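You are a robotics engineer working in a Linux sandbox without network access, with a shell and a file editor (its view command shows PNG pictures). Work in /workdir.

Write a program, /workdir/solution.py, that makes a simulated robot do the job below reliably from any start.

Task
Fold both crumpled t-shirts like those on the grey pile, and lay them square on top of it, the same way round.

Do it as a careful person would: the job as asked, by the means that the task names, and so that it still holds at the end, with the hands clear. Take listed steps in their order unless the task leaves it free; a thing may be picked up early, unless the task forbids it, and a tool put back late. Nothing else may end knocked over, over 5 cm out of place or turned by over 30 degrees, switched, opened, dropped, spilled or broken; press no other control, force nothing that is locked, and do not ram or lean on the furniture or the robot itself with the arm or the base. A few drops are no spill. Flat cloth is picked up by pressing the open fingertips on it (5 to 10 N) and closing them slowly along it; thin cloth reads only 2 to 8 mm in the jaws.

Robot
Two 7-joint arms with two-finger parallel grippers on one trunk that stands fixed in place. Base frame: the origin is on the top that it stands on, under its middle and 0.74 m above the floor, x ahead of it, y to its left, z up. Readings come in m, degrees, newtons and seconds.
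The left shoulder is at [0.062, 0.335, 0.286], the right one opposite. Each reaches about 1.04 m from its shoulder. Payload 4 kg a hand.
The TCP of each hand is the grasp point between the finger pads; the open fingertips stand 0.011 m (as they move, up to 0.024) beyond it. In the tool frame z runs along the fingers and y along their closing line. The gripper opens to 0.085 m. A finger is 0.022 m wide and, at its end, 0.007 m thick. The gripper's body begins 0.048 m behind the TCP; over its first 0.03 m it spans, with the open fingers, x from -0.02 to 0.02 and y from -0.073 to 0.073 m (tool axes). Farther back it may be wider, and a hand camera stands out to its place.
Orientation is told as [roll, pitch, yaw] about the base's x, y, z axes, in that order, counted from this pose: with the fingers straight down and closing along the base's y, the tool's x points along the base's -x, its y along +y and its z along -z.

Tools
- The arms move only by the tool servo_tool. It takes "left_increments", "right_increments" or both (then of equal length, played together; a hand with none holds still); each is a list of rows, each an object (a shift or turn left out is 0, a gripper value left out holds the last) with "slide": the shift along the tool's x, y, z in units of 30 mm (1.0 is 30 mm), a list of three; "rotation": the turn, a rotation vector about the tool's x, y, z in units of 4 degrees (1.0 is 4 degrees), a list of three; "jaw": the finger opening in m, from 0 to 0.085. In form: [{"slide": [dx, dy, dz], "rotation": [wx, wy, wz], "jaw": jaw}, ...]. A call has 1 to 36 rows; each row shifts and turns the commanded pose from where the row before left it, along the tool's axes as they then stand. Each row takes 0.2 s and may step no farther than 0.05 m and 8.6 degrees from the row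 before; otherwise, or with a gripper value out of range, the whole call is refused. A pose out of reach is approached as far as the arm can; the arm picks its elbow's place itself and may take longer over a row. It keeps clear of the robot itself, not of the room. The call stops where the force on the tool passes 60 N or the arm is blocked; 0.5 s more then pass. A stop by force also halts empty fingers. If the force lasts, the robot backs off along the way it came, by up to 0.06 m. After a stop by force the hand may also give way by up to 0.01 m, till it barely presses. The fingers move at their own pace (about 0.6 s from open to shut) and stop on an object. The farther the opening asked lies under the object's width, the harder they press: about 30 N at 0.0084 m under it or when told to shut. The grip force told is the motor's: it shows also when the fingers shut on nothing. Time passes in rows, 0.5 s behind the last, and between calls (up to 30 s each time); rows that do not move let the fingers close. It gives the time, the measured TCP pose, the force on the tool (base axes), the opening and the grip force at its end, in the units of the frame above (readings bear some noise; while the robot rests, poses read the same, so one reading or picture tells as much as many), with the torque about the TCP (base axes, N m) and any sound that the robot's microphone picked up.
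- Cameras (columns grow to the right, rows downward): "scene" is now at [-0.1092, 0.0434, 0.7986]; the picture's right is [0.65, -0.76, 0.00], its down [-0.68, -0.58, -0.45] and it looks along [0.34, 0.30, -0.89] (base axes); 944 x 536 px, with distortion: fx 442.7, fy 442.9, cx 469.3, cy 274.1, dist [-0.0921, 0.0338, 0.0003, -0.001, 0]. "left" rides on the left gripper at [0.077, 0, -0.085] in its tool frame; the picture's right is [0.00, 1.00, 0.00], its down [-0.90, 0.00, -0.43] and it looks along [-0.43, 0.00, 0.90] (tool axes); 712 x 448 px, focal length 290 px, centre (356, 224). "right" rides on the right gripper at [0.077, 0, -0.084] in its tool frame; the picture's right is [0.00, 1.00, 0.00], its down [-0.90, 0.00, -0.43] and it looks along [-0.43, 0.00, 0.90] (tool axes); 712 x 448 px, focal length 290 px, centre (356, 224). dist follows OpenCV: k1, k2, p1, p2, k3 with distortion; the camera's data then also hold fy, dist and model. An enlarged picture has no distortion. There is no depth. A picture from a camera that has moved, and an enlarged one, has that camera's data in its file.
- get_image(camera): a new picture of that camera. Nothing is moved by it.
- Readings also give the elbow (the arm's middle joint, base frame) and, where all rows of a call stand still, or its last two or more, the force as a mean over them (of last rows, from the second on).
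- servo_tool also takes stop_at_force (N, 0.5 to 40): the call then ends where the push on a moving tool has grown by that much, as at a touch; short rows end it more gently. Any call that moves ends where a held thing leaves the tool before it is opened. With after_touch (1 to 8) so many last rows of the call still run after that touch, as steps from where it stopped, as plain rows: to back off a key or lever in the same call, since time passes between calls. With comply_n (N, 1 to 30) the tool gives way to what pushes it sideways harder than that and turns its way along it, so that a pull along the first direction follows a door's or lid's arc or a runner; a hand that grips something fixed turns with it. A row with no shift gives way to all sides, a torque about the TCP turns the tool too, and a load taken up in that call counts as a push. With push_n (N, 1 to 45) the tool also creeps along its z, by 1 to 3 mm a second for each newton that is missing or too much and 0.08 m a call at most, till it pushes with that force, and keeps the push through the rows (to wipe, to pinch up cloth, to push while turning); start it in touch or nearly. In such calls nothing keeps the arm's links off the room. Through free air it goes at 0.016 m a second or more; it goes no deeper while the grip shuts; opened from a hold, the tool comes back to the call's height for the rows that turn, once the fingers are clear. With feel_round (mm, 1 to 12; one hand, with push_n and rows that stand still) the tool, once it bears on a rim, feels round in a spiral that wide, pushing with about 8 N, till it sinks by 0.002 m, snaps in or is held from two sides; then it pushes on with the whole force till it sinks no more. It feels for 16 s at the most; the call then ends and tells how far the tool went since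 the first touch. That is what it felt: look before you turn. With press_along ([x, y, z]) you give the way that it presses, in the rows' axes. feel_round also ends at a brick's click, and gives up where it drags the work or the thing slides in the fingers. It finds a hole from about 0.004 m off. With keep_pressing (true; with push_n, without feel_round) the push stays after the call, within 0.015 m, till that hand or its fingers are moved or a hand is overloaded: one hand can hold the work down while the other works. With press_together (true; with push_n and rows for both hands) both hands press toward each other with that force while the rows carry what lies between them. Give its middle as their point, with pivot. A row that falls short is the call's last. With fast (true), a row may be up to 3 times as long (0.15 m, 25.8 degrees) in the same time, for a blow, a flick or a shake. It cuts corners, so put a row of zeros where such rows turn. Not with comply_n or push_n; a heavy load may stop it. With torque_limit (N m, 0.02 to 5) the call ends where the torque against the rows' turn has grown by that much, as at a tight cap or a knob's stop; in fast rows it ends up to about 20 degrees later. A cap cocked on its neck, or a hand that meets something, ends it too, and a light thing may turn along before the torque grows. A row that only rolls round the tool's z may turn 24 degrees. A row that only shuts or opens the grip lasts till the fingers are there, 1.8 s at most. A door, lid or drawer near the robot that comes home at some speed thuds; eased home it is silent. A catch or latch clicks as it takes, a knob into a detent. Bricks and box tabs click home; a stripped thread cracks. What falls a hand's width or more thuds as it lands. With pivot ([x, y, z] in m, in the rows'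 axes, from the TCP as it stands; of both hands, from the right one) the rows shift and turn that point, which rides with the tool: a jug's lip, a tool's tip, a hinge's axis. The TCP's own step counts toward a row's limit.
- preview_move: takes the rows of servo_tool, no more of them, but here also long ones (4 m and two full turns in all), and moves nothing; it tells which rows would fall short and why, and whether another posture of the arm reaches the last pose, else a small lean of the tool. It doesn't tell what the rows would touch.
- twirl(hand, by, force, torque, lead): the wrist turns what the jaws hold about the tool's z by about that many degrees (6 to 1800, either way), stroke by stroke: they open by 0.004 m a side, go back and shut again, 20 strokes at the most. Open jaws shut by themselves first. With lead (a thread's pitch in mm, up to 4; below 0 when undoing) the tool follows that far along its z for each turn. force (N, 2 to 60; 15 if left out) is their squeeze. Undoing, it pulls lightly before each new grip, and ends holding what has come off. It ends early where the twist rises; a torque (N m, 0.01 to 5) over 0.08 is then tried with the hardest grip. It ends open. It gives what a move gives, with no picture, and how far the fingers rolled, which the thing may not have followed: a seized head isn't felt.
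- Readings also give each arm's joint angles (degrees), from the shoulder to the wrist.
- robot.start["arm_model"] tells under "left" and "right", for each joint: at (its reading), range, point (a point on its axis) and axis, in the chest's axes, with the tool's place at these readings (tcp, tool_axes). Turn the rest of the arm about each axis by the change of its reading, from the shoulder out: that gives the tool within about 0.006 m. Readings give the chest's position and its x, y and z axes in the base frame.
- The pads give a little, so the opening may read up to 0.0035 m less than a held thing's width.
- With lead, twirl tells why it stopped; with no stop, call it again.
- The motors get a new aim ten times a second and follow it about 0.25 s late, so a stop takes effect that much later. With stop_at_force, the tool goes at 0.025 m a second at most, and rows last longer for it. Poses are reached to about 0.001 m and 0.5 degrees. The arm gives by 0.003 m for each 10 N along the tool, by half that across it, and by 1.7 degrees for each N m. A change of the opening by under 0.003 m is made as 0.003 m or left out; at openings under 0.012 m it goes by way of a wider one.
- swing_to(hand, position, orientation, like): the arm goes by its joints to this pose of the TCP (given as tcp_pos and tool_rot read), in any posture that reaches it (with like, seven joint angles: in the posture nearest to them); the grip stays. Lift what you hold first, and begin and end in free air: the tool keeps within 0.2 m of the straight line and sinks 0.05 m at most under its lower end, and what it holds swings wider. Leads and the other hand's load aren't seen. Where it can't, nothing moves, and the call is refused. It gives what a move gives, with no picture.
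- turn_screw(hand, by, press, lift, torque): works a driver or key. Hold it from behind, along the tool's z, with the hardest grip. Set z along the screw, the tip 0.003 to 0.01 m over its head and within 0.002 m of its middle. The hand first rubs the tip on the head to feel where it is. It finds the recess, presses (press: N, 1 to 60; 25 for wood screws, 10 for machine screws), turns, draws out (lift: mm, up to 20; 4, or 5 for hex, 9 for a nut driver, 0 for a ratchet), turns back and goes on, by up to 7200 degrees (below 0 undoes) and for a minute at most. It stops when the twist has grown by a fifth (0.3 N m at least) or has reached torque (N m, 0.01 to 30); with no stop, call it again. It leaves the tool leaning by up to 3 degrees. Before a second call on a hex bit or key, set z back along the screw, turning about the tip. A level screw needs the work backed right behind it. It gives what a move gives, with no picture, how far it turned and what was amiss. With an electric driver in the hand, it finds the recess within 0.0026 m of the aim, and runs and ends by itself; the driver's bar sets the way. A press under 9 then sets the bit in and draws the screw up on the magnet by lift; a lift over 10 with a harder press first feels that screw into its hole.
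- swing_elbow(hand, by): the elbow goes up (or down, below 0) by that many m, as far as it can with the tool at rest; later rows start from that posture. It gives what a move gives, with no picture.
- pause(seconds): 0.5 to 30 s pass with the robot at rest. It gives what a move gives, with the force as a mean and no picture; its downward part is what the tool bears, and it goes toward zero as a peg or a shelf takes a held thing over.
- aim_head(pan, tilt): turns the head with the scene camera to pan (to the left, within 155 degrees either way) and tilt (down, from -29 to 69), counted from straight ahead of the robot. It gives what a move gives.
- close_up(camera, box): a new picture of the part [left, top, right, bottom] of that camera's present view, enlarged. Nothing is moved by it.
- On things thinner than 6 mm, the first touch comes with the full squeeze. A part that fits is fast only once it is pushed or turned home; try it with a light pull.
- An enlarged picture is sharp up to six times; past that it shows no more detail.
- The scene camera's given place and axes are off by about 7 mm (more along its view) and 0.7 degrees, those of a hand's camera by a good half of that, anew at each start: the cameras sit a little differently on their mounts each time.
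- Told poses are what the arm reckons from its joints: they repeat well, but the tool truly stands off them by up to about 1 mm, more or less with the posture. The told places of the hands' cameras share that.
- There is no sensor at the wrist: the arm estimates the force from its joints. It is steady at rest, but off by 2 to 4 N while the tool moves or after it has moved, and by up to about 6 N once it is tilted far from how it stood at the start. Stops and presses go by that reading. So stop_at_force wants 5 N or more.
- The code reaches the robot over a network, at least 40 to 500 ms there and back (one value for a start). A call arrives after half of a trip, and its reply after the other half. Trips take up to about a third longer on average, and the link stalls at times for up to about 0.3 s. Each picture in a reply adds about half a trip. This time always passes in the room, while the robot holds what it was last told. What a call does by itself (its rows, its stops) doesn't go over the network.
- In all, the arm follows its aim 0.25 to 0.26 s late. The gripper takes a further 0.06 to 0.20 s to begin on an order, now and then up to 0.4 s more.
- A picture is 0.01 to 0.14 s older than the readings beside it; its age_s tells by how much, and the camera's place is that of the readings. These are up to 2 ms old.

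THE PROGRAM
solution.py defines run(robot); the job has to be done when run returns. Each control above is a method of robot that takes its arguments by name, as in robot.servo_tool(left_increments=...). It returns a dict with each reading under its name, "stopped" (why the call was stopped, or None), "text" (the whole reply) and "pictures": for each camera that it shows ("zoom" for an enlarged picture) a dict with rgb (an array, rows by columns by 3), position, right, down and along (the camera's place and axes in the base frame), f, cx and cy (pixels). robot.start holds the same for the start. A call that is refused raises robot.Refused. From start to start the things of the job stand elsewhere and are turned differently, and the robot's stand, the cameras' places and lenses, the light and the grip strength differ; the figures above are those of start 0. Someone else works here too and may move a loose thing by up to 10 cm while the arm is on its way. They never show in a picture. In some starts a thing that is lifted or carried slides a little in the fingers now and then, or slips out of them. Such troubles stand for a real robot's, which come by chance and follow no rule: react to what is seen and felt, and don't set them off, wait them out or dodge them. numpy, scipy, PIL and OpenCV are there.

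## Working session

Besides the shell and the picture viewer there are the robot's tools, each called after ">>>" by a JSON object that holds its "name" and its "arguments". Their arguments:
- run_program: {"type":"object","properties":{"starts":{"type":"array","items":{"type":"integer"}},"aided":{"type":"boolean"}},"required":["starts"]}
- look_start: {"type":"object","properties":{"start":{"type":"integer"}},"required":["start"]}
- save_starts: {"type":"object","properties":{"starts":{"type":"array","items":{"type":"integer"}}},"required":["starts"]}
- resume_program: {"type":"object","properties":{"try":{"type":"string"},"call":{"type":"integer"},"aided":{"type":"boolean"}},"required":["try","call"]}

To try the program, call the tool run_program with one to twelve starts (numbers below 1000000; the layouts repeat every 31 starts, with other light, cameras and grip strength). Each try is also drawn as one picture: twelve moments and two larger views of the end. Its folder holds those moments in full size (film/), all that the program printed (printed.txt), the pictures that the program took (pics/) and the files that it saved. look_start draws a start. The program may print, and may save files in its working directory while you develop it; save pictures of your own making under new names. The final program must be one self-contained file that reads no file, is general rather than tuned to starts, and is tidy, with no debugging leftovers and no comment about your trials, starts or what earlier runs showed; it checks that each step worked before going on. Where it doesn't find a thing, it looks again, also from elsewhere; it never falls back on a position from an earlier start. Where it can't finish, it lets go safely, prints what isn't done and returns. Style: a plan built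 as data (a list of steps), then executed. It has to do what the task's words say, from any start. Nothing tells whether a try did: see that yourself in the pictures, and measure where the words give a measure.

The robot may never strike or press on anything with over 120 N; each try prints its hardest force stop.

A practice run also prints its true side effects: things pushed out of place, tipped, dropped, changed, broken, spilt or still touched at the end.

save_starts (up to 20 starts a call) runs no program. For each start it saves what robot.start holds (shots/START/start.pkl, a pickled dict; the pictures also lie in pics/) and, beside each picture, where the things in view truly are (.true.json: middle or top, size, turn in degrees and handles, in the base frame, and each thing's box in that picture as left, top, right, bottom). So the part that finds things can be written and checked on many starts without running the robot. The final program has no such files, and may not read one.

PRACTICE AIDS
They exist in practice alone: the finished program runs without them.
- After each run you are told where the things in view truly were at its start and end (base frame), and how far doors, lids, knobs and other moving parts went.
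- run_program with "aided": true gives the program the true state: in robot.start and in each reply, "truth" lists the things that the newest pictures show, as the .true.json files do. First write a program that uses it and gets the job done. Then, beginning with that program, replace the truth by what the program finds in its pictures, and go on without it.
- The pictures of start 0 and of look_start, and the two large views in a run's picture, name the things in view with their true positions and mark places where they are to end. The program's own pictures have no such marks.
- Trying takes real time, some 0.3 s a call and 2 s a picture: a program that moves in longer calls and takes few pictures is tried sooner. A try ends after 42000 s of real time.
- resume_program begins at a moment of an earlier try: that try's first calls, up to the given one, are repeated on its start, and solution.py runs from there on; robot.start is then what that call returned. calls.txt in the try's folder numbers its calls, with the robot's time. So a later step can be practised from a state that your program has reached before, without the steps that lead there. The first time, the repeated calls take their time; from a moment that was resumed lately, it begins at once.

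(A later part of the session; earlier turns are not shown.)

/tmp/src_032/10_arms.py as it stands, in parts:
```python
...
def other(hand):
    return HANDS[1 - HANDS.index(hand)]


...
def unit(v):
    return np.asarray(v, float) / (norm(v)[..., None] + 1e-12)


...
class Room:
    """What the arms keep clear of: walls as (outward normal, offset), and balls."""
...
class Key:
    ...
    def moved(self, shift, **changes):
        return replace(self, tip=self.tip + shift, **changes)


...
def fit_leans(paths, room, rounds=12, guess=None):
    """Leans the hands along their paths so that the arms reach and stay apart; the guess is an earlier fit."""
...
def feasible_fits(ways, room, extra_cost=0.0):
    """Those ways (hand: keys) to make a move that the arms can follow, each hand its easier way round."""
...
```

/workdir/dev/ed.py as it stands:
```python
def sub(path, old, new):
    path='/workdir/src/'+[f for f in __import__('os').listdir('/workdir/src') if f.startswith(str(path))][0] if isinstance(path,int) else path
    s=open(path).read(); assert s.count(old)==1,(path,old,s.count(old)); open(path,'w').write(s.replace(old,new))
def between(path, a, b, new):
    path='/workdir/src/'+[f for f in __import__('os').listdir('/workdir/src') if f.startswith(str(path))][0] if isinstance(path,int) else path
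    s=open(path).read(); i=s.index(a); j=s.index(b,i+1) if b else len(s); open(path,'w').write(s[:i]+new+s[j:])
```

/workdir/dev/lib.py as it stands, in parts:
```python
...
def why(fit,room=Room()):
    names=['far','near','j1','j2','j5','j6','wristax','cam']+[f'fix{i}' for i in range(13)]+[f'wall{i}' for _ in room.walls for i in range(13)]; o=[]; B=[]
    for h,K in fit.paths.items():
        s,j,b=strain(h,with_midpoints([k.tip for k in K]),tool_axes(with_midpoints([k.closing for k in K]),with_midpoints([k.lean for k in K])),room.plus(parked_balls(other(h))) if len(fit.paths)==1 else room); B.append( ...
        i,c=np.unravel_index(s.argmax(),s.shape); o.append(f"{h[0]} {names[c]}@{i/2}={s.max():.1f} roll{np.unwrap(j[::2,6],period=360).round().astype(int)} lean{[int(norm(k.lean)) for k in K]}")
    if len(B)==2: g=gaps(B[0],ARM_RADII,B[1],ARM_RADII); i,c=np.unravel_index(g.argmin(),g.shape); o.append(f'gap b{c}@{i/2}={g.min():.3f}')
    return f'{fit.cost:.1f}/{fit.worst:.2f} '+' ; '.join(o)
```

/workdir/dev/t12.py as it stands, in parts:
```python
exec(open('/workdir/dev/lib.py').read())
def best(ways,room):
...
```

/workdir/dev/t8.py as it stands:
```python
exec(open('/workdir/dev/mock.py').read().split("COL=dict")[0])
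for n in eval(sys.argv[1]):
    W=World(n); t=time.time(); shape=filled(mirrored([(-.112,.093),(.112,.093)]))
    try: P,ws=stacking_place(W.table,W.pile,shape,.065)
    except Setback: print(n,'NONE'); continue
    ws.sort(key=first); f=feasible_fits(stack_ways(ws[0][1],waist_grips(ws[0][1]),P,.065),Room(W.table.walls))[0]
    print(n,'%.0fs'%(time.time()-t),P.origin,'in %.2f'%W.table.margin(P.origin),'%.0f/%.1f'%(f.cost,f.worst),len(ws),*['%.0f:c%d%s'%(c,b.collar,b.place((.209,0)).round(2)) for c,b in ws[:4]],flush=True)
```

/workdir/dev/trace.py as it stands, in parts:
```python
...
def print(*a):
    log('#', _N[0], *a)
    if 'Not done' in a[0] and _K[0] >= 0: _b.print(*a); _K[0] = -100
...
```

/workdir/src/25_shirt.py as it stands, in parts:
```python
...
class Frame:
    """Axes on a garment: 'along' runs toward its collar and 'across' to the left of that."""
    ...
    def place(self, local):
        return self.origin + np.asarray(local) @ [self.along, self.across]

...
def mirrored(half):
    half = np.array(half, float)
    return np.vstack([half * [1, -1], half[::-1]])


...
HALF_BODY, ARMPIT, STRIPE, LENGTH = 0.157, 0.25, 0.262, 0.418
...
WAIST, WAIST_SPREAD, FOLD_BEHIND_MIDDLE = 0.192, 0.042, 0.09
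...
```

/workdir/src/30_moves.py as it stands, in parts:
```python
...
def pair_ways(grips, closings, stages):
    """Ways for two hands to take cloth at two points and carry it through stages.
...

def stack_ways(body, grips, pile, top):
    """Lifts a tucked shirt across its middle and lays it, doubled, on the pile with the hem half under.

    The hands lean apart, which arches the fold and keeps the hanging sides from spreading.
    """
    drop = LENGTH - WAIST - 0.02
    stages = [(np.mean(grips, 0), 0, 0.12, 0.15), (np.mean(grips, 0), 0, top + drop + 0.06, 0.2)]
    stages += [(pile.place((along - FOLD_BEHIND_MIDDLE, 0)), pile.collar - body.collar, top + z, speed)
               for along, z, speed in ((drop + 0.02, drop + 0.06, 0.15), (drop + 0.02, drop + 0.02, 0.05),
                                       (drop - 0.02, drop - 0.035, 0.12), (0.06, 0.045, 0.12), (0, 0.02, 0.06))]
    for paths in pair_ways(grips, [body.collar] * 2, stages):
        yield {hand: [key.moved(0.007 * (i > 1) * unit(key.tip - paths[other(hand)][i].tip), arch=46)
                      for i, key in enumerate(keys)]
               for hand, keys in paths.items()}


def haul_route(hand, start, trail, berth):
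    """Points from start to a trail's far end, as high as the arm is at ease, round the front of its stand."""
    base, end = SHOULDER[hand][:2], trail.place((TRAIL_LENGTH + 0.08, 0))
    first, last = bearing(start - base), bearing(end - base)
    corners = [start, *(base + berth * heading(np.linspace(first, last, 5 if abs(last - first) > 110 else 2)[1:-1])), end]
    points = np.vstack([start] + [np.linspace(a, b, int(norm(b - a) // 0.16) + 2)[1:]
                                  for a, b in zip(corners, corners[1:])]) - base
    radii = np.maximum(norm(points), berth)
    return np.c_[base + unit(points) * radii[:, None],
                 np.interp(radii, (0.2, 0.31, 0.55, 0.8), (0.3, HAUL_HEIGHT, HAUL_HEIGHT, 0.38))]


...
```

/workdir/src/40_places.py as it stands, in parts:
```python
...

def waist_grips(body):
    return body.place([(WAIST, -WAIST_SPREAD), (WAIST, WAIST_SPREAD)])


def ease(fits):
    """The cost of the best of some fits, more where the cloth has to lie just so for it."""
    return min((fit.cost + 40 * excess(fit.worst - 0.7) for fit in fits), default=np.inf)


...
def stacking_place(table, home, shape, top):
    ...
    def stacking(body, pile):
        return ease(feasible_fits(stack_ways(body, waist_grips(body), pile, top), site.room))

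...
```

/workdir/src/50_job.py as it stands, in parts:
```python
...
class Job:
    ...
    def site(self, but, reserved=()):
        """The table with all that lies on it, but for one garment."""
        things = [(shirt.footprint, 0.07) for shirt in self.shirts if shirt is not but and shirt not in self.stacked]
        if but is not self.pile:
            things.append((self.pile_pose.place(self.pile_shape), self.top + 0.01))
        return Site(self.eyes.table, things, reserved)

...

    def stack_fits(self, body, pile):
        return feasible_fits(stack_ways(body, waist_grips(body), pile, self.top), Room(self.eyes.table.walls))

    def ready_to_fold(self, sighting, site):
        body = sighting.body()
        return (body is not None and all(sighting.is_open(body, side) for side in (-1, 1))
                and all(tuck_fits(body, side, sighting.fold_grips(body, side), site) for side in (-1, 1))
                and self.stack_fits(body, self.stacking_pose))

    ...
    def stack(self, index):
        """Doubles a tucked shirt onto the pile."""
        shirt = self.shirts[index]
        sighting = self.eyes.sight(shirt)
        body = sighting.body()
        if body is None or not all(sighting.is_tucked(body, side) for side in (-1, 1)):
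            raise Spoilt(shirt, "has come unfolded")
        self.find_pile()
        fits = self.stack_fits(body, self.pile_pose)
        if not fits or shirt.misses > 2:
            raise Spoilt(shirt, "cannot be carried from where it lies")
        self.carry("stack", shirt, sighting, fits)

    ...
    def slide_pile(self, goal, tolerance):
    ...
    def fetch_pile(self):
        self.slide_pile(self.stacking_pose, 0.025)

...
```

```bash
cd /workdir && export OMP_NUM_THREADS=1 && cat dev/t12.py | head -20; cat > /tmp/a.py <<'E'
exec(open('/workdir/dev/lib.py').read())
def best(ways,room):
    F=[]
    for paths in ways:
        for fl in itertools.product((0,180),repeat=2):
            F.append(fit_leans({h:[replace(k,closing=k.closing+f) for k in K] for (h,K),f in zip(paths.items(),fl)},room,25))
    return min(F,key=lambda f:f.cost)
for B,P in [((.24,.03),(.265,.525)),((.24,.03),(.29,.5)),((.21,.03),(.24,.53)),((.21,.03),(.26,.5)),((.21,.03),(.26,.46))]:
    body=Frame(np.array(B)-[0,.209],90); print(B,P,why(best(stack_ways(body,waist_grips(body),Frame(np.array(P),181),.065),Room())))
E
python3 /tmp/a.py
```

```text
exec(open('/workdir/dev/lib.py').read())
def best(ways,room):
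    F=[]
    for paths in ways:
        fl=[{h:[replace(k,closing=k.closing+f) for k in K] for (h,K),f in zip(paths.items(),fs)} for fs in itertools.product((0,180),repeat=len(paths))]; fit=None
        for r in(2,10):
            o=min(fl,key=lambda o:fit_leans(o,room,0,fit).cost); fit=fit_leans(o,room,r,fit)
        F.append(fit)
    return min(F,key=lambda f:f.cost) if F else Fit(99,9.9,{})
R=Room()
if __name__=='__main__':
  for x in(.215,.235,.255):
    for y in(-.08,0,.08):
      B=Frame(np.array([x,y-.209]),90); g=lambda s:B.place([(.035,s*.088),(.35,s*.074)])
      h=best(hem_ways(Frame(np.array([.28,0]),180),HALF_BODY,B),R)
      print(x,y,'clear %.3f'%stand_clearance(B.place(FLAT_SHIRT)),'hem %.1f'%h.worst,'tuck near/far',[['%.1f'%best(tuck_ways(g(s),s*B.across,t),R).worst for t in(0,90)] for s in(1,-1)])
    print(why(h)[:330])
  for c in(180,160,140):
    for x in(.23,.26,.29):
      B=Frame(np.array([x-.03,-.2]),90); print(c,x,['%.1f'%best(stack_ways(B,waist_grips(B),Frame(np.array([x,y]),c),.065),R).worst for y in(.3,.35,.4,.45,.5)])
(0.24, 0.03) (0.265, 0.525) 14.3/0.98 l j2@6.0=0.2 roll[-35 -27 -31 -37 -38 -31 -21 -16 -15 -20 -32 -37 -44] lean[23, 23, 25, 31, 30, 29, 20, 8, 9, 11, 12, 11, 8] ; r far@7.0=0.2 roll[-110 -146 -115  -84  -58  -17   26   26   28   30   33   37   29] lean[22, 22, 20, 18, 21, 31, 49, 44, 42, 38, 32, 33, 38] ; gap b14@6.5=0.007
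(0.24, 0.03) (0.29, 0.5) 11.2/0.76 l j2@6.0=0.2 roll[-35 -27 -30 -36 -38 -33 -24 -21 -19 -24 -34 -39 -47] lean[23, 23, 24, 29, 29, 27, 21, 11, 12, 13, 14, 14, 10] ; r far@7.0=0.2 roll[-110 -146 -116  -88  -62  -27   15   25   27   30   35   39   31] lean[22, 22, 21, 19, 20, 25, 39, 40, 38, 35, 31, 31, 36] ; gap b14@6.5=0.013
(0.21, 0.03) (0.24, 0.53) 78.9/1.57 l cam@1.0=0.4 roll[-34 -25 -30 -37 -38 -29 -15 -10 -10 -15 -28 -34 -41] lean[26, 27, 29, 36, 37, 34, 23, 7, 9, 11, 12, 11, 8] ; r fix0@6.0=0.5 roll[-107 -133 -110  -83  -54   -6   29   27   29   31   34   37   28] lean[18, 16, 16, 13, 18, 36, 55, 48, 45, 41, 33, 33, 37] ; gap b15@6.0=-0.009
(0.21, 0.03) (0.26, 0.5) 34.9/1.17 l cam@1.0=0.4 roll[-34 -25 -29 -35 -37 -31 -21 -16 -15 -20 -31 -36 -44] lean[26, 27, 28, 33, 32, 31, 23, 10, 11, 12, 14, 13, 10] ; r fix4@1.0=0.5 roll[-107 -134 -112  -88  -59  -17   27   31   33   36   39   41   32] lean[19, 16, 17, 17, 20, 30, 50, 51, 49, 44, 32, 32, 35] ; gap b15@6.0=0.001
(0.21, 0.03) (0.26, 0.46) 32.2/1.13 l cam@1.0=0.4 roll[-34 -25 -29 -34 -38 -34 -26 -21 -19 -24 -32 -36 -45] lean[26, 27, 28, 34, 33, 33, 27, 15, 16, 17, 18, 17, 14] ; r fix4@1.0=0.5 roll[-107 -134 -111  -87  -59  -20   22   31   34   38   42   43   34] lean[19, 16, 17, 16, 18, 26, 45, 53, 53, 48, 30, 29, 31] ; gap b15@6.5=0.002
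```

```bash
cd /workdir && export OMP_NUM_THREADS=1 && python3 - <<'E'
exec(open('dev/ed.py').read())
between(30,"def stack_ways(","def haul_route",'''def stack_ways(body, pile, top, shy):
    """Lifts a tucked shirt across its middle and lays it, doubled, on the pile with the hem half under.

    The hands lean apart, which arches the fold and keeps the hanging sides from spreading.
    Where room is short, they stay shy of the pile's collar end by that much.
    """
    grips, drop = body.place(mirrored([(WAIST, WAIST_SPREAD)])), LENGTH - WAIST - 0.02
    stages = [(grips.mean(0), 0, 0.12, 0.15), (grips.mean(0), 0, top + drop + 0.06, 0.2)]
    for before, z, speed in ((drop + 0.02, drop + 0.06, 0.15), (drop + 0.02, drop + 0.02, 0.05),
                             (drop - 0.02, drop - 0.035, 0.12), (0.06, 0.045, 0.12), (0, 0.02, 0.06)):
        along = before - FOLD_BEHIND_MIDDLE - shy * (0.4 + 0.6 * before / drop)
        stages.append((pile.place((along, 0)), pile.collar - body.collar, top + z, speed))
    for paths in pair_ways(grips, [body.collar] * 2, stages):
        yield {hand: [key.moved(0.006 * (i > 1) * unit(key.tip - paths[other(hand)][i].tip), arch=44)
                      for i, key in enumerate(keys)] for hand, keys in paths.items()}


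''')
between(40,"def waist_grips","def ease",'''def stack_fits(body, pile, top, table, shyest=0.024):
    for shy in np.arange(0, shyest + 0.001, 0.012):
        if fits := feasible_fits(stack_ways(body, pile, top, shy), Room(table.walls), 1000 * shy):
            return fits
    return []


''')
sub(40,"ease(feasible_fits(stack_ways(body, waist_grips(body), pile, top), site.room))","ease(stack_fits(body, pile, top, table, 0.012))")
between(50,"    def stack_fits(self","    def ready_to_fold","")
sub(50,"self.stack_fits(body, self.stacking_pose)","stack_fits(body, self.stacking_pose, self.top, site.table)")
sub(50,"self.stack_fits(body, self.pile_pose)","stack_fits(body, self.pile_pose, self.top, self.eyes.table)")
sub(50,"self.slide_pile(self.stacking_pose, 0.025)","self.slide_pile(self.stacking_pose, 0.012)")
sub('dev/t8.py',".112,.093",".116,.096") if 0 else None
E
sed -i 's/\.112,\.093/.115,.095/g' dev/t8.py
(python3 dev/mock.py 6,28 > /tmp/m1 2>&1 & python3 dev/mock.py 7,1 > /tmp/m2 2>&1; wait; cat /tmp/m1 /tmp/m2)
```

```text
6 195s 260 haul 15/0.7[-0.19  0.69] | haul 5/0.6[0.21 0.08] | ends 8/0.2 g-0 | hem 4/0.6 c90[0.24 0.03] | slee 17/0.8 g62 | hem 7/0.8 c270[ 0.24 -0.03] | tuck 2/0.2 | tuck 0/0.1 | tow l0/0.0 | stac 15/0.9[0.26 0.52] | haul 7/0.8[0.26 0.2 ] | ends 8/0.2 g0 | stac 13/0.9[0.26 0.52] | pus r1/0.5 | pus l14/0.6 END
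28 100s 216 haul 4/0.3[ 0.27 -0.19] | ends 3/0.2 g-0 | hem 5/0.4 c270[ 0.35 -0.21] | slee 10/0.6 g-62 | hem 7/1.0 c270[ 0.35 -0.21] | tuck 2/0.4 | tuck 0/0.0 | stac 8/0.4[0.33 0.19] | haul 5/0.6[ 0.33 -0.28] | ends 2/0.2 g45 | hem 4/0.3 c270[ 0.35 -0.21] | stac 8/0.5[0.33 0.19] END
7 54s 260 haul 25/0.9[-0.19  0.63] | haul 7/0.7[0.24 0.17] | ends 12/0.4 g0 | hem 3/0.5 c270[0.22 0.03] | slee 14/0.7 g-0 | hem 3/0.4 c270[0.22 0.03] | tuck 2/0.3 | tuck 13/0.1 | tow l0/0.0 | stac 42/0.9[0.24 0.55] | haul 10/0.9[0.24 0.17] | stac 42/1.0[0.24 0.55] | pus l17/0.7 | pus l12/0.8 END
1 97s 251 haul 8/0.4[0.34 0.6 ] | haul 2/0.2[0.34 0.12] | ends 2/0.1 g-15 | hem 2/0.4 c135[0.36 0.18] | slee 10/0.9 g-90 | hem 3/0.6 c135[0.34 0.15] | tuck 1/0.1 | tow l0/0.0 | stac 6/0.2[0.67 0.35] | ends 8/0.7 g-45 | hem 2/0.3 c135[0.36 0.18] | tuck 1/0.2 | tuck 0/0.1 | stac 7/0.2[0.67 0.35] | pus l0/0.1 | pus NONE | ! the arms find no way to  END
```

```bash
cd /workdir && ls && wc -l src/*.py && cat dev/build.sh && cat dev/trace.py
```

```text
dev
pics
runs
shots
solution.py
src
start0
  415 src/10_arms.py
  184 src/20_sight.py
  205 src/25_shirt.py
  129 src/30_moves.py
  117 src/35_eyes.py
  191 src/40_places.py
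  391 src/50_job.py
 1632 total
#!/bin/bash
# build.sh [variant]
cd /workdir; cat src/*.py dev/trace.py ${1:+dev/keytab.py dev/$1.py} > solution.py; python3 -m py_compile solution.py; rm -rf __pycache__; date


# ---- development logging
import time as _time, sys as _sys, pickle as _pickle, traceback as _tb, builtins as _b
_LOG = open('log.txt', 'w'); _N = [0]; _T0 = _time.time(); _TRUTH = {}; _K = [0]; _LIMIT = [9000]
np.set_printoptions(precision=3, suppress=True, linewidth=250)
def log(*a):
    _LOG.write(' '.join(map(str, a)) + '\n'); _LOG.flush()
def print(*a):
    log('#', _N[0], *a)
    if 'Not done' in a[0] and _K[0] >= 0: _b.print(*a); _K[0] = -100
_call0 = Arms.call
def _call(self, control, **k):
    t = _time.time(); _N[0] += 1
    if t - _T0 > _LIMIT[0]: raise RuntimeError('time limit')
    try:
        o = _call0(self, control, **k)
    except self.robot.Refused as e:
        log('#  REFUSED', control, str(e)[:150], {a: np.round(b, 2) for a, b in k.items() if a in ('position', 'like')}); raise
    hs = [h for h in HANDS if h + '_increments' in k or k.get('hand') == h] if control != 'preview_move' else []
    log(f"[{_N[0]}] {control[:7]} r{_time.time()-t:.0f}/{_time.time()-_T0:.0f} t{o.get('clock')} {o.get('stopped') or ''}",
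        *[f"{h[0]}{len(k.get(h+'_increments', []))}: {self.measured(h)[0]} F{np.round(o[h+'_contact_force']).astype(int)} w{o[h+'_width']} q{np.round(o[h+'_joint angles']).astype(int)}" for h in hs])
    for a, b in o.items():
        if 'reach,' in a or 'fall short' in a or 'sound' in a: log('#    !!', a, str(b)[:200])
    if control in ('get_image', 'close_up'):
        for t_ in o.get('truth', []): _TRUTH['top' if t_['name'][0] == 'f' and t_['centre'][2] > .02 else t_['name'][:3]] = t_
    return o
Arms.call = _call
_sight0 = Eyes.sight
def _sight(self, g, *a, **k):
    S = _sight0(self, g, *a, **k); c = S.chart; _K[0] += 1
    key = 'fol' if g.tint is None else 'red' if g.tint[0] > 0 else 'tea'; T = _TRUTH.get(key)
    rgb = np.uint8(np.clip(np.exp(c.light[..., None] + np.dstack([c.tint[..., 0], 0 * c.light, c.tint[..., 1]]) - c.tint.sum(-1, keepdims=True) / 3) * 228 - 8, 0, 255))
    _pickle.dump(dict(png=cv2.imencode('.png', np.dstack([rgb, np.uint8(c.seen)]))[1], corner=c.corner, cell=c.cell, tint=g.tint, truth=dict(_TRUTH), key=key,
                      table=(self.table.normals, self.table.offsets), by=_sys._getframe(1).f_code.co_name), open(f's{_N[0]:04d}.pkl', 'wb'))
    log('  sight', key, S.middle, int(S.hidden.sum()), T and [T.get(x) for x in ('own_corners', 'neck', 'lies_open', 'top_z')] if key != 'fol' else T)
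    return S
Eyes.sight = _sight
_go0 = Arms.go_to_start
def _go(self, fits, *a):
    f = _sys._getframe(1)
    log('#', _N[0], 'r%.0f' % (_time.time() - _T0), f.f_locals.get('move', f.f_code.co_name), [(''.join(h[0] for h in x.paths), round(float(x.cost), 1), round(float(x.worst), 1)) for x in fits[:2]])
    return _go0(self, fits, *a)
Arms.go_to_start = _go
_run0 = run
def run(robot):
    if 'left_tcp_pos' not in robot.start: robot.start.update(robot.pause(seconds=0.5))
    try: (variant(robot) if 'variant' in globals() else _run0(robot))
    except Exception: log('#', _tb.format_exc()[-900:]); _b.print('crash')
    log('#', _N[0], 'r%.0f' % (_time.time() - _T0), 'end')
    if _JOB and _JOB[0].stacked:
        P = at(_JOB[0].pile_pose.origin, .05); robot.aim_head(pan=float(bearing(P[:2] + [.11, 0])), tilt=45); p = robot.get_image(camera='scene')['pictures']['scene']
        l = (P - p['position']) @ np.array([p['right'], p['down'], p['along']]).T; c = l[:2] / l[2] * p['f'] + [p['cx'], p['cy']]; r = np.array([.2, .17]) * p['f'] / l[2]
        o = robot.close_up(camera='scene', box=[int(x) for x in (*(c - r), *(c + r))]); cv2.imwrite('end.jpg', o['pictures']['zoom']['rgb'][..., ::-1]); _pickle.dump(o.get('truth'), open('end.pk', 'wb'))
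_JOB = []; _mp0 = make_plan
def make_plan(job): _JOB.append(job); return _mp0(job)
def resumed_job(robot, home, pile, shirt='tea', where=(.28, .05)):
    job = Job(robot); N = heading(home[2] - 180 + np.arange(4) * 90.); job.eyes.table = Table(N, N @ home[:2] + [.181, .2, .61, 1.39])
    job.shirts = [Garment(shirt, np.array([.58, .15] if shirt == 'red' else [-.46, .02]), np.array(where), .005)]
    job.home = Frame(np.array(home[:2]), home[2]); job.pile_pose = job.stacking_pose = Frame(np.array(pile[:2]), pile[2])
    job.pile = Garment('pile', None, np.array(pile[:2]), PILE_TOP); job.pile_shape = filled(mirrored([(-.112, .093), (.112, .093)])); job.pile_under_print = Frame(np.array([.052, 0]), 0)
    return job
def report(job, shirt, P, top):
    shirt.middle, shirt.height = P.origin, top + .015; S = job.eyes.sight(shirt, .45); o = P.local(S.outline) * 1000; T = _TRUTH['red' if shirt.tint[0] > 0 else 'tea']
    mm = lambda k: (P.local(np.array(T[k])[:, :2]) * 1000).round().astype(int).tolist()
    _b.print('lo', o.min(0).round(), 'hi', o.max(0).round(), 'w', np.round([np.ptp(o[np.abs(o[:, 0] - a) < 4, 1]) for a in (-80, -40, 0, 40, 70)]), 'true', mm('corners'), 'own', mm('own_corners'), T['top_z'])
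```

```bash
cd /workdir && cat src/50_job.py
```

```text
# ------------------------------------------------------------------ the job

SHIRT_NAMES = ("the first shirt", "the second shirt")
PILE_TOP, FOLDED_THICKNESS, FLAT_HEIGHT, ROUNDED_EDGE = 0.04, 0.025, 0.005, 0.007
# For each kind of move: how wide the fingers take the cloth, and how far they draw aside in letting it go.
GRIPS = {"haul": (0.035, 0.012), "ends": (0.035, 0.012), "sleeves": (0.035, 0.012), "hem": (0.045, 0.035),
         "tuck": (0.03, 0.012), "stack": (0.055, 0.012)}
MOST_REFOLDS = 2


class Spoilt(Setback):
    """A shirt no longer lies as the next step needs it, and has to be spread anew."""

    def __init__(self, shirt, flaw):
        super().__init__(f"{shirt.name} {flaw}")
        self.shirt = shirt


class Job:
    """The steps of the job, each of which looks first and checks its result."""

    def __init__(self, robot):
        self.arms = Arms(robot)
        self.eyes = Eyes(self.arms)
        self.shirts, self.stacked, self.in_hand = [], [], None
        self.pile = self.pile_pose = self.pile_shape = None
        self.home = self.stacking_pose = self.work_poses = None

    # -------------------------------------------------------------- finding the things

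    def survey(self):
        things = []
        for seen in self.eyes.look_round():
            things += seen
            coloured = [thing for thing in things if thing[0] is not None]
            shirts = coloured[:1] + [thing for thing in coloured if not same_colour(thing[0], coloured[0][0])][:1]
            piles = [thing for thing in things if thing[0] is None]
            if len(shirts) == 2 and piles:
                break
        else:
            raise Setback("the two shirts and the pile are not all to be seen")
        self.pile = Garment("the pile", None, piles[0][1], PILE_TOP)
        shirts.sort(key=lambda thing: norm(thing[1] - self.pile.middle))
        self.shirts = [Garment(name, tint, middle, FLAT_HEIGHT) for name, (tint, middle, _) in zip(SHIRT_NAMES, shirts)]
        for shirt in self.shirts:
            self.eyes.sight(shirt)
        print_frame, low, high = self.eyes.sight(self.pile, 0.45).packet()
        self.pile.pile_under_print = Frame((low + high) / 2, 0)
        length, width = (high - low) / 2 + ROUNDED_EDGE
        self.pile_shape = filled(mirrored([(-length, width), (length, width)]))
        self.pile_pose = self.home = print_frame.carrying(self.pile.pile_under_print)

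    def choose_places(self):
        self.stacking_pose, self.work_poses = stacking_place(self.eyes.table, self.home, self.pile_shape,
                                                             PILE_TOP + FOLDED_THICKNESS)

    def find_pile(self):
        """Takes the pile's pose from the print of the shirt on its top; gives the sighting."""
        uppermost = ([self.pile] + self.stacked)[-1]
        sighting = self.eyes.sight(uppermost, 0.45)
        self.pile_pose = sighting.packet()[0].carrying(uppermost.pile_under_print)
        return sighting

    @property
    def top(self):
        return PILE_TOP + FOLDED_THICKNESS * len(self.stacked)

    def within_pile(self, points):
        """How far points lie within the pile's edges."""
        return (self.pile_shape.max(0) - np.abs(self.pile_pose.local(points))).min(-1)

    def site(self, but, reserved=()):
        """The table with all that lies on it, but for one garment."""
        things = [(shirt.footprint, 0.07) for shirt in self.shirts if shirt is not but and shirt not in self.stacked]
        if but is not self.pile:
            things.append((self.pile_pose.place(self.pile_shape), self.top + 0.01))
        return Site(self.eyes.table, things, reserved)

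    # -------------------------------------------------------------- handling cloth

    def carry(self, move, shirt, sighting, fits):
        """Pinches the shirt, takes it along the first of the fits that will do, and lets it go."""
        arms, (opening, sweep) = self.arms, GRIPS[move]
        shirt.misses += 1
        paths = arms.go_to_start(fits, opening)
        seen_again = shirt.doubted_at is not None and norm(shirt.middle - shirt.doubted_at) < 0.005
        if not (seen_again or all(self.eyes.still_there(hand, shirt, sighting) for hand in paths)):
            shirt.doubted_at = shirt.middle
            raise Setback(f"{shirt.name} seems to have been moved")
        self.in_hand = shirt
        if not arms.pinch({hand: keys[1] for hand, keys in paths.items()}, opening):
            raise Setback("the fingers did not catch the cloth")
        shirt.middle, shirt.let_go_at = np.mean([keys[i].tip[:2] for keys in paths.values() for i in (-2, -4)], 0), None
        self.put_down(move, {hand: keys[2:] for hand, keys in paths.items()}, sweep)

    def put_down(self, move, paths, sweep):
        """Takes the shirt in hand along the paths and lets go of it before their last key."""
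        shirt = self.in_hand
        if len(paths) == 1:
            (hand, keys), = paths.items()
            self.arms.follow({hand: keys[:-4]})
            self.arms.raise_elbow(hand)
            paths = {hand: keys[-4:]}
        self.arms.follow({hand: keys[:-1] for hand, keys in paths.items()})
        self.arms.release({hand: keys[-2] for hand, keys in paths.items()}, shirt.middle, sweep)
        self.in_hand, shirt.misses, shirt.height = None, 0, FLAT_HEIGHT
        shirt.let_go_at = np.array([keys[-2].tip[:2] for keys in paths.values()])
        shirt.moves.append(move)
        self.arms.follow({hand: keys[-1:] for hand, keys in paths.items()})

    def let_go(self):
        """Frees the hands wherever they are; a shirt that hangs from one is laid on the table first."""
        arms = self.arms
        holding = [hand for hand in HANDS if self.in_hand and arms.holds(hand) and arms.tip(hand)[2] > 0.06][:1]
        empty = [hand for hand in HANDS if hand not in holding]
        arms.set_jaws([hand for hand in empty if arms.opening(hand) < LET_GO], LET_GO)
        arms.follow({hand: [arms.key(hand).moved(excess(HOVER - arms.tip(hand)[2]) * UP)] for hand in HANDS})
        for hand in empty:
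            arms.park(hand)
        for hand in holding:
            site, start = self.site(self.in_hand), arms.key(hand)
            hauls = sorted(site.hauls(hand, start.tip[:2], trails_between_hands(site)), key=lambda haul: haul[0])
            fits = [fit_leans({hand: with_hover([start] + trail_keys(hand, start, route, trail))[1:]}, site.room)
                    for _, route, trail in hauls[:10]]
            self.in_hand.middle = BETWEEN_HANDS
            self.put_down("haul", {hand: min(fits, key=lambda fit: fit.cost).paths[hand][1:]}, GRIPS["haul"][1])
        self.in_hand = None

    def haul_fits(self, sighting, tip, site, trails, height=0.0):
        """Ways to take a shirt by one point and trail it out along one of the trails."""
        closing = bearing(tip - sighting.middle)
        return easiest([(cost + twist / 45, haul_ways(hand, at(tip, height), closing + twist, route, trail))
                        for hand in HANDS for cost, route, trail in site.hauls(hand, tip, trails) for twist in (0, 90)],
                       Room(site.table.walls) if height else site.room, 60)

    def hauls(self, shirt, sighting, tips, site, trails):
        """The fits for hauling a shirt: by each of its tips that lies beside the pile, then from the pile's top."""
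        for tip in tips + [sighting.middle]:
            if self.within_pile(tip) < -0.035:
                yield self.haul_fits(sighting, tip, site, trails)
        cloth = sighting.inner_cloth()
        spot = cloth[norm(cloth - self.pile_pose.place((0.05, -0.045))).argmin()]
        if self.within_pile(spot) > 0.015:
            yield self.haul_fits(sighting, spot, site, trails, max(self.top - 0.005 * shirt.misses, PILE_TOP))

    def ends_fits(self, grips, site, facing=None):
        """Ways to hang a shirt by two points and trail it out; the side that looks toward 'facing' comes up."""
        held = Frame(grips.mean(0), wrap(bearing(grips[1] - grips[0]) + 90, 180) if facing is None else facing)

        def ways(goal, run):
            hem = Frame(goal.place((run - 0.04, 0)), goal.collar + 180)
            if (layings := ends_ways(held, grips, goal, run)) and any(
                    ease(feasible_fits(hem_ways(hem, HALF_BODY, body), site.room)) < 20 for _, body in self.work_poses):
                yield from layings

        return easiest([(cost + (goal.collar / 50) ** 2, ways(goal, run)) for cost, goal, run in unfolding_poses(site)],
                       site.room, 60)

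    def hem_fits(self, hem, site):
        """Ways to hang a shirt by its hem and lay it flat where it can be folded."""
        return easiest([(cost, hem_ways(*hem, body)) for cost, body in self.work_poses], site.room)

    def make_best_move(self, shirt, sighting, moves):
        """Makes the first of the moves (name, fits) that the arms can make; a later one where that keeps failing."""
        possible = list(itertools.islice((move for move in moves if move[1]), 1 + shirt.misses // 2))
        if not possible:
            raise Setback(f"the arms find no way to take {shirt.name}")
        move, fits = possible[-1]
        self.carry(move, shirt, sighting, fits)

    # -------------------------------------------------------------- the steps for a shirt

    def make_room(self, index):
        """Takes the shirt that is still to come out of the room that this one and the pile will need."""
        reserved = [min(self.work_poses, key=first)[1].place(FLAT_SHIRT),
                    BETWEEN_HANDS + grid((-0.2, -0.25), (0.2, 0.26), 0.05)]
        reserved += [Frame(spot, self.home.collar).place(self.pile_shape)
                     for spot in np.linspace(self.home.origin, self.stacking_pose.origin, 8)]
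        for shirt in self.shirts[index + 1:]:
            for _ in range(4):
                sighting, site = self.eyes.sight(shirt), self.site(shirt, reserved)
                if site.taken.query(shirt.footprint)[0].min() > 0.02:
                    break
                hauls = self.hauls(shirt, sighting, sighting.tips(), site, trails_aside(site, shirt.middle))
                self.make_best_move(shirt, sighting, (("haul", fits) for fits in hauls))
            else:
                raise Setback(f"{shirt.name} is still in the way")

    def ready_to_fold(self, sighting, site):
        body = sighting.body()
        return (body is not None and all(sighting.is_open(body, side) for side in (-1, 1))
                and all(tuck_fits(body, side, sighting.fold_grips(body, side), site) for side in (-1, 1))
                and stack_fits(body, self.stacking_pose, self.top, site.table))

    def spreading_moves(self, shirt, sighting, site):
        """The moves that bring a shirt nearer to lying flat and face up, the most direct first.

        Hauled by one end, a shirt shows another; laid out by two ends, it shows a third, and in the end both
        sleeves. Laid out by those, it shows its hem, and by the hem it lies flat. The sleeves also turn it over.
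        """
        done = [None] + shirt.moves
        held = None if done[-1] in ("tuck", "stack") else shirt.let_go_at
        last = None if held is None else done[-1]
        if last == "hem" and sighting.fills(body := sighting.frame_from(held)) and done[-6:].count("sleeves") < 3:
            facing = body.collar + 180 * sighting.shows_print()
            for half_span in (0.2, 0.15, 0.11):
                yield "sleeves", self.ends_fits(sighting.sleeves(body, half_span), site, facing)
        hem = sighting.hem(held) if last in ("ends", "sleeves") else None
        if hem:
            yield "hem", self.hem_fits(hem, site)
        if done[-3:] != ["ends"] * 3:
            for grips in [sighting.tips_near(held)] if hem else sighting.end_pairs(held):
                yield "ends", self.ends_fits(grips, site)
        for fits in self.hauls(shirt, sighting, sighting.tips(held), site, trails_between_hands(site)):
            yield "haul", fits

    def spread(self, index):
        """Gets a shirt flat and face up between the hands."""
        shirt = self.shirts[index]
        shirt.tucked = []
        for _ in range(16):
            sighting, site = self.eyes.sight(shirt), self.site(shirt)
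            if self.ready_to_fold(sighting, site):
                return
            self.make_best_move(shirt, sighting, self.spreading_moves(shirt, sighting, site))
        raise Setback(f"{shirt.name} does not come to lie flat")

    def tuck_sides(self, index):
        """Folds both sides with their sleeves under, first the one farther from the table's edge."""
        shirt = self.shirts[index]
        while True:
            sighting, site = self.eyes.sight(shirt), self.site(shirt)
            body = sighting.body()
            sides = [side for side in (-1, 1) if side not in shirt.tucked]
            if not (body and all(sighting.is_tucked(body, side) for side in shirt.tucked)):
                raise Spoilt(shirt, "has a side that does not lie as it should")
            if not sides:
                return
            side = min(sides, key=lambda side: side * body.across @ site.table.normals[0])
            fits = tuck_fits(body, side, sighting.fold_grips(body, side), site)
            if not fits or shirt.misses > 2:
                raise Spoilt(shirt, "cannot be folded where it lies")
            self.carry("tuck", shirt, sighting, fits)
            shirt.tucked.append(side)

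    def stack(self, index):
        """Doubles a tucked shirt onto the pile."""
        shirt = self.shirts[index]
        sighting = self.eyes.sight(shirt)
        body = sighting.body()
        if body is None or not all(sighting.is_tucked(body, side) for side in (-1, 1)):
            raise Spoilt(shirt, "has come unfolded")
        self.find_pile()
        fits = stack_fits(body, self.pile_pose, self.top, self.eyes.table)
        if not fits or shirt.misses > 2:
            raise Spoilt(shirt, "cannot be carried from where it lies")
        self.carry("stack", shirt, sighting, fits)

    def inspect(self, index):
        """Checks the shirt on top of the pile; one that is not neat is folded anew."""
        shirt, pile = self.shirts[index], self.pile_pose
        self.stacked = self.shirts[:index]
        shirt.middle, shirt.height = pile.origin, self.top + 0.015
        sighting = self.eyes.sight(shirt, 0.45)
        if flaw := sighting.flaw_on(pile, self.pile_shape):
            if shirt.moves.count("stack") <= MOST_REFOLDS or sighting.stripe() is None:
                raise Spoilt(shirt, flaw)
            print(f"Not done well: {shirt.name} {flaw}")
        print_frame = sighting.packet()[0]
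        shirt.pile_under_print = Frame(print_frame.local(pile.origin), pile.collar - print_frame.collar)
        self.stacked.append(shirt)

    def take_off(self, index):
        """Takes a shirt that is to be folded anew off the pile, and checks the one that lay under it."""
        shirt = self.shirts[index]
        if shirt.moves[-1:] == ["stack"]:
            sighting, site = self.eyes.sight(shirt), self.site(shirt)
            hauls = self.hauls(shirt, sighting, sighting.tips(), site, trails_between_hands(site))
            self.make_best_move(shirt, sighting, (("haul", fits) for fits in hauls))
            if index > 0:
                self.inspect(index - 1)

    # -------------------------------------------------------------- the steps for the pile

    def tow_pile(self, stop):
        """Slides the bare pile by its top, pressing firmly enough that the lower shirt comes along."""
        ahead = 0.03 * unit(stop - self.pile_pose.origin)
        ways = tow_ways(self.pile_pose.origin + ahead, stop + ahead, PILE_TOP)
        fits = feasible_fits(ways, self.site(self.pile).room)
        (hand, (_, start, end, above)), = self.arms.go_to_start(fits, 0.06).items()
        self.arms.follow({hand: [start.moved(0.025 * UP, speed=0.2)]})
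        self.arms.touch_down(hand, 0.04)
        pressed = (self.arms.tip(hand)[2] - 0.008 - PILE_TOP) * UP
        self.arms.follow({hand: [start.moved(pressed)] * 3 + [end.moved(pressed)] * 2 + [above]})

    def push_pile(self, shift, height=0.005):
        """Pushes the pile by the side of one grey shirt, as nearly by that shift as the fingers keep their hold."""
        square = Frame(np.zeros(2), self.home.collar)
        way = square.local(shift)
        axis = np.abs(way).argmax()
        way[1 - axis] = np.clip(way[1 - axis], -0.27 * abs(way[axis]), 0.27 * abs(way[axis]))
        inward = np.sign(way[axis]) * (square.along, square.across)[axis]
        start = self.pile_pose.origin - inward * (self.pile_shape[:, axis].max() + 0.006)
        fits = feasible_fits(push_ways(start, start + square.place(way), inward, height), self.site(self.pile).room)
        paths = self.arms.go_to_start(fits, WIDE_OPEN)
        self.arms.follow({hand: keys[1:] for hand, keys in paths.items()})

    def lag(self, sighting):
        """How far the lower grey shirt shows beside the upper one."""
        local = self.pile_pose.local(sighting.outline)
        return self.pile_pose.place(local.min(0) + local.max(0)) - self.pile_pose.origin

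    def slide_pile(self, goal, tolerance):
        for _ in range(8):
            sighting = self.find_pile()
            if not self.stacked and norm(lag := self.lag(sighting)) > 0.018:
                self.push_pile(lag, PILE_TOP - 0.008)
            elif norm(self.pile_pose.origin - goal.origin) < tolerance:
                return
            else:
                stop = next_stop(self.pile_pose, goal.origin, self.pile_shape, self.eyes.table, 0.25)
                if self.stacked:
                    self.push_pile(stop - self.pile_pose.origin)
                else:
                    self.tow_pile(stop)
        raise Setback("the pile does not slide to its place")

    def fetch_pile(self):
        self.slide_pile(self.stacking_pose, 0.012)

    def return_pile(self):
        self.slide_pile(self.home, 0.015)

    def withdraw(self):
        if not all([self.arms.park(hand) for hand in HANDS]):
            raise Setback("the hands are not clear")


@dataclass
class Step:
    title: str
    action: callable
    arguments: tuple = ()


def make_plan(job):
    plan = [Step("find the shirts and the pile", job.survey),
            Step("choose where to fold", job.choose_places)]
    for index, name in enumerate(SHIRT_NAMES):
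        plan += [Step(f"make room for {name}", job.make_room, (index,)),
                 Step(f"have {name} on the table", job.take_off, (index,)),
                 Step(f"spread {name}", job.spread, (index,)),
                 Step(f"fold the sides of {name} under", job.tuck_sides, (index,)),
                 Step(f"have the pile within reach for {name}", job.fetch_pile),
                 Step(f"lay {name} on the pile", job.stack, (index,)),
                 Step(f"check {name} on the pile", job.inspect, (index,))]
    return plan + [Step("put the pile back in its place", job.return_pile),
                   Step("take the hands away", job.withdraw)]


def execute(plan, job, tries=8):
    """Runs the steps in turn, trying again after a setback; gives the steps that are left undone."""
    index, setbacks = 0, [0] * len(plan)
    while index < len(plan) and setbacks[index] < tries:
        step = plan[index]
        try:
            step.action(*step.arguments)
            index += 1
        except Setback as setback:
            print(f"Setback in '{step.title}': {setback}")
            setbacks[index] += 1
            if isinstance(setback, Spoilt) and setbacks[index] < tries:
                index = [step.arguments for step in plan].index((job.shirts.index(setback.shirt),))
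            for _ in range(tries):
                try:
                    job.let_go()
                    break
                except Setback as further:
                    print(f"Setback in letting go: {further}")
    return plan[index:]


def run(robot):
    job = Job(robot)
    plan = make_plan(job)
    undone = execute(plan[:-2], job)
    undone += execute(plan[-2:], job) if job.home else []
    for step in undone:
        print(f"Not done: {step.title}")
```

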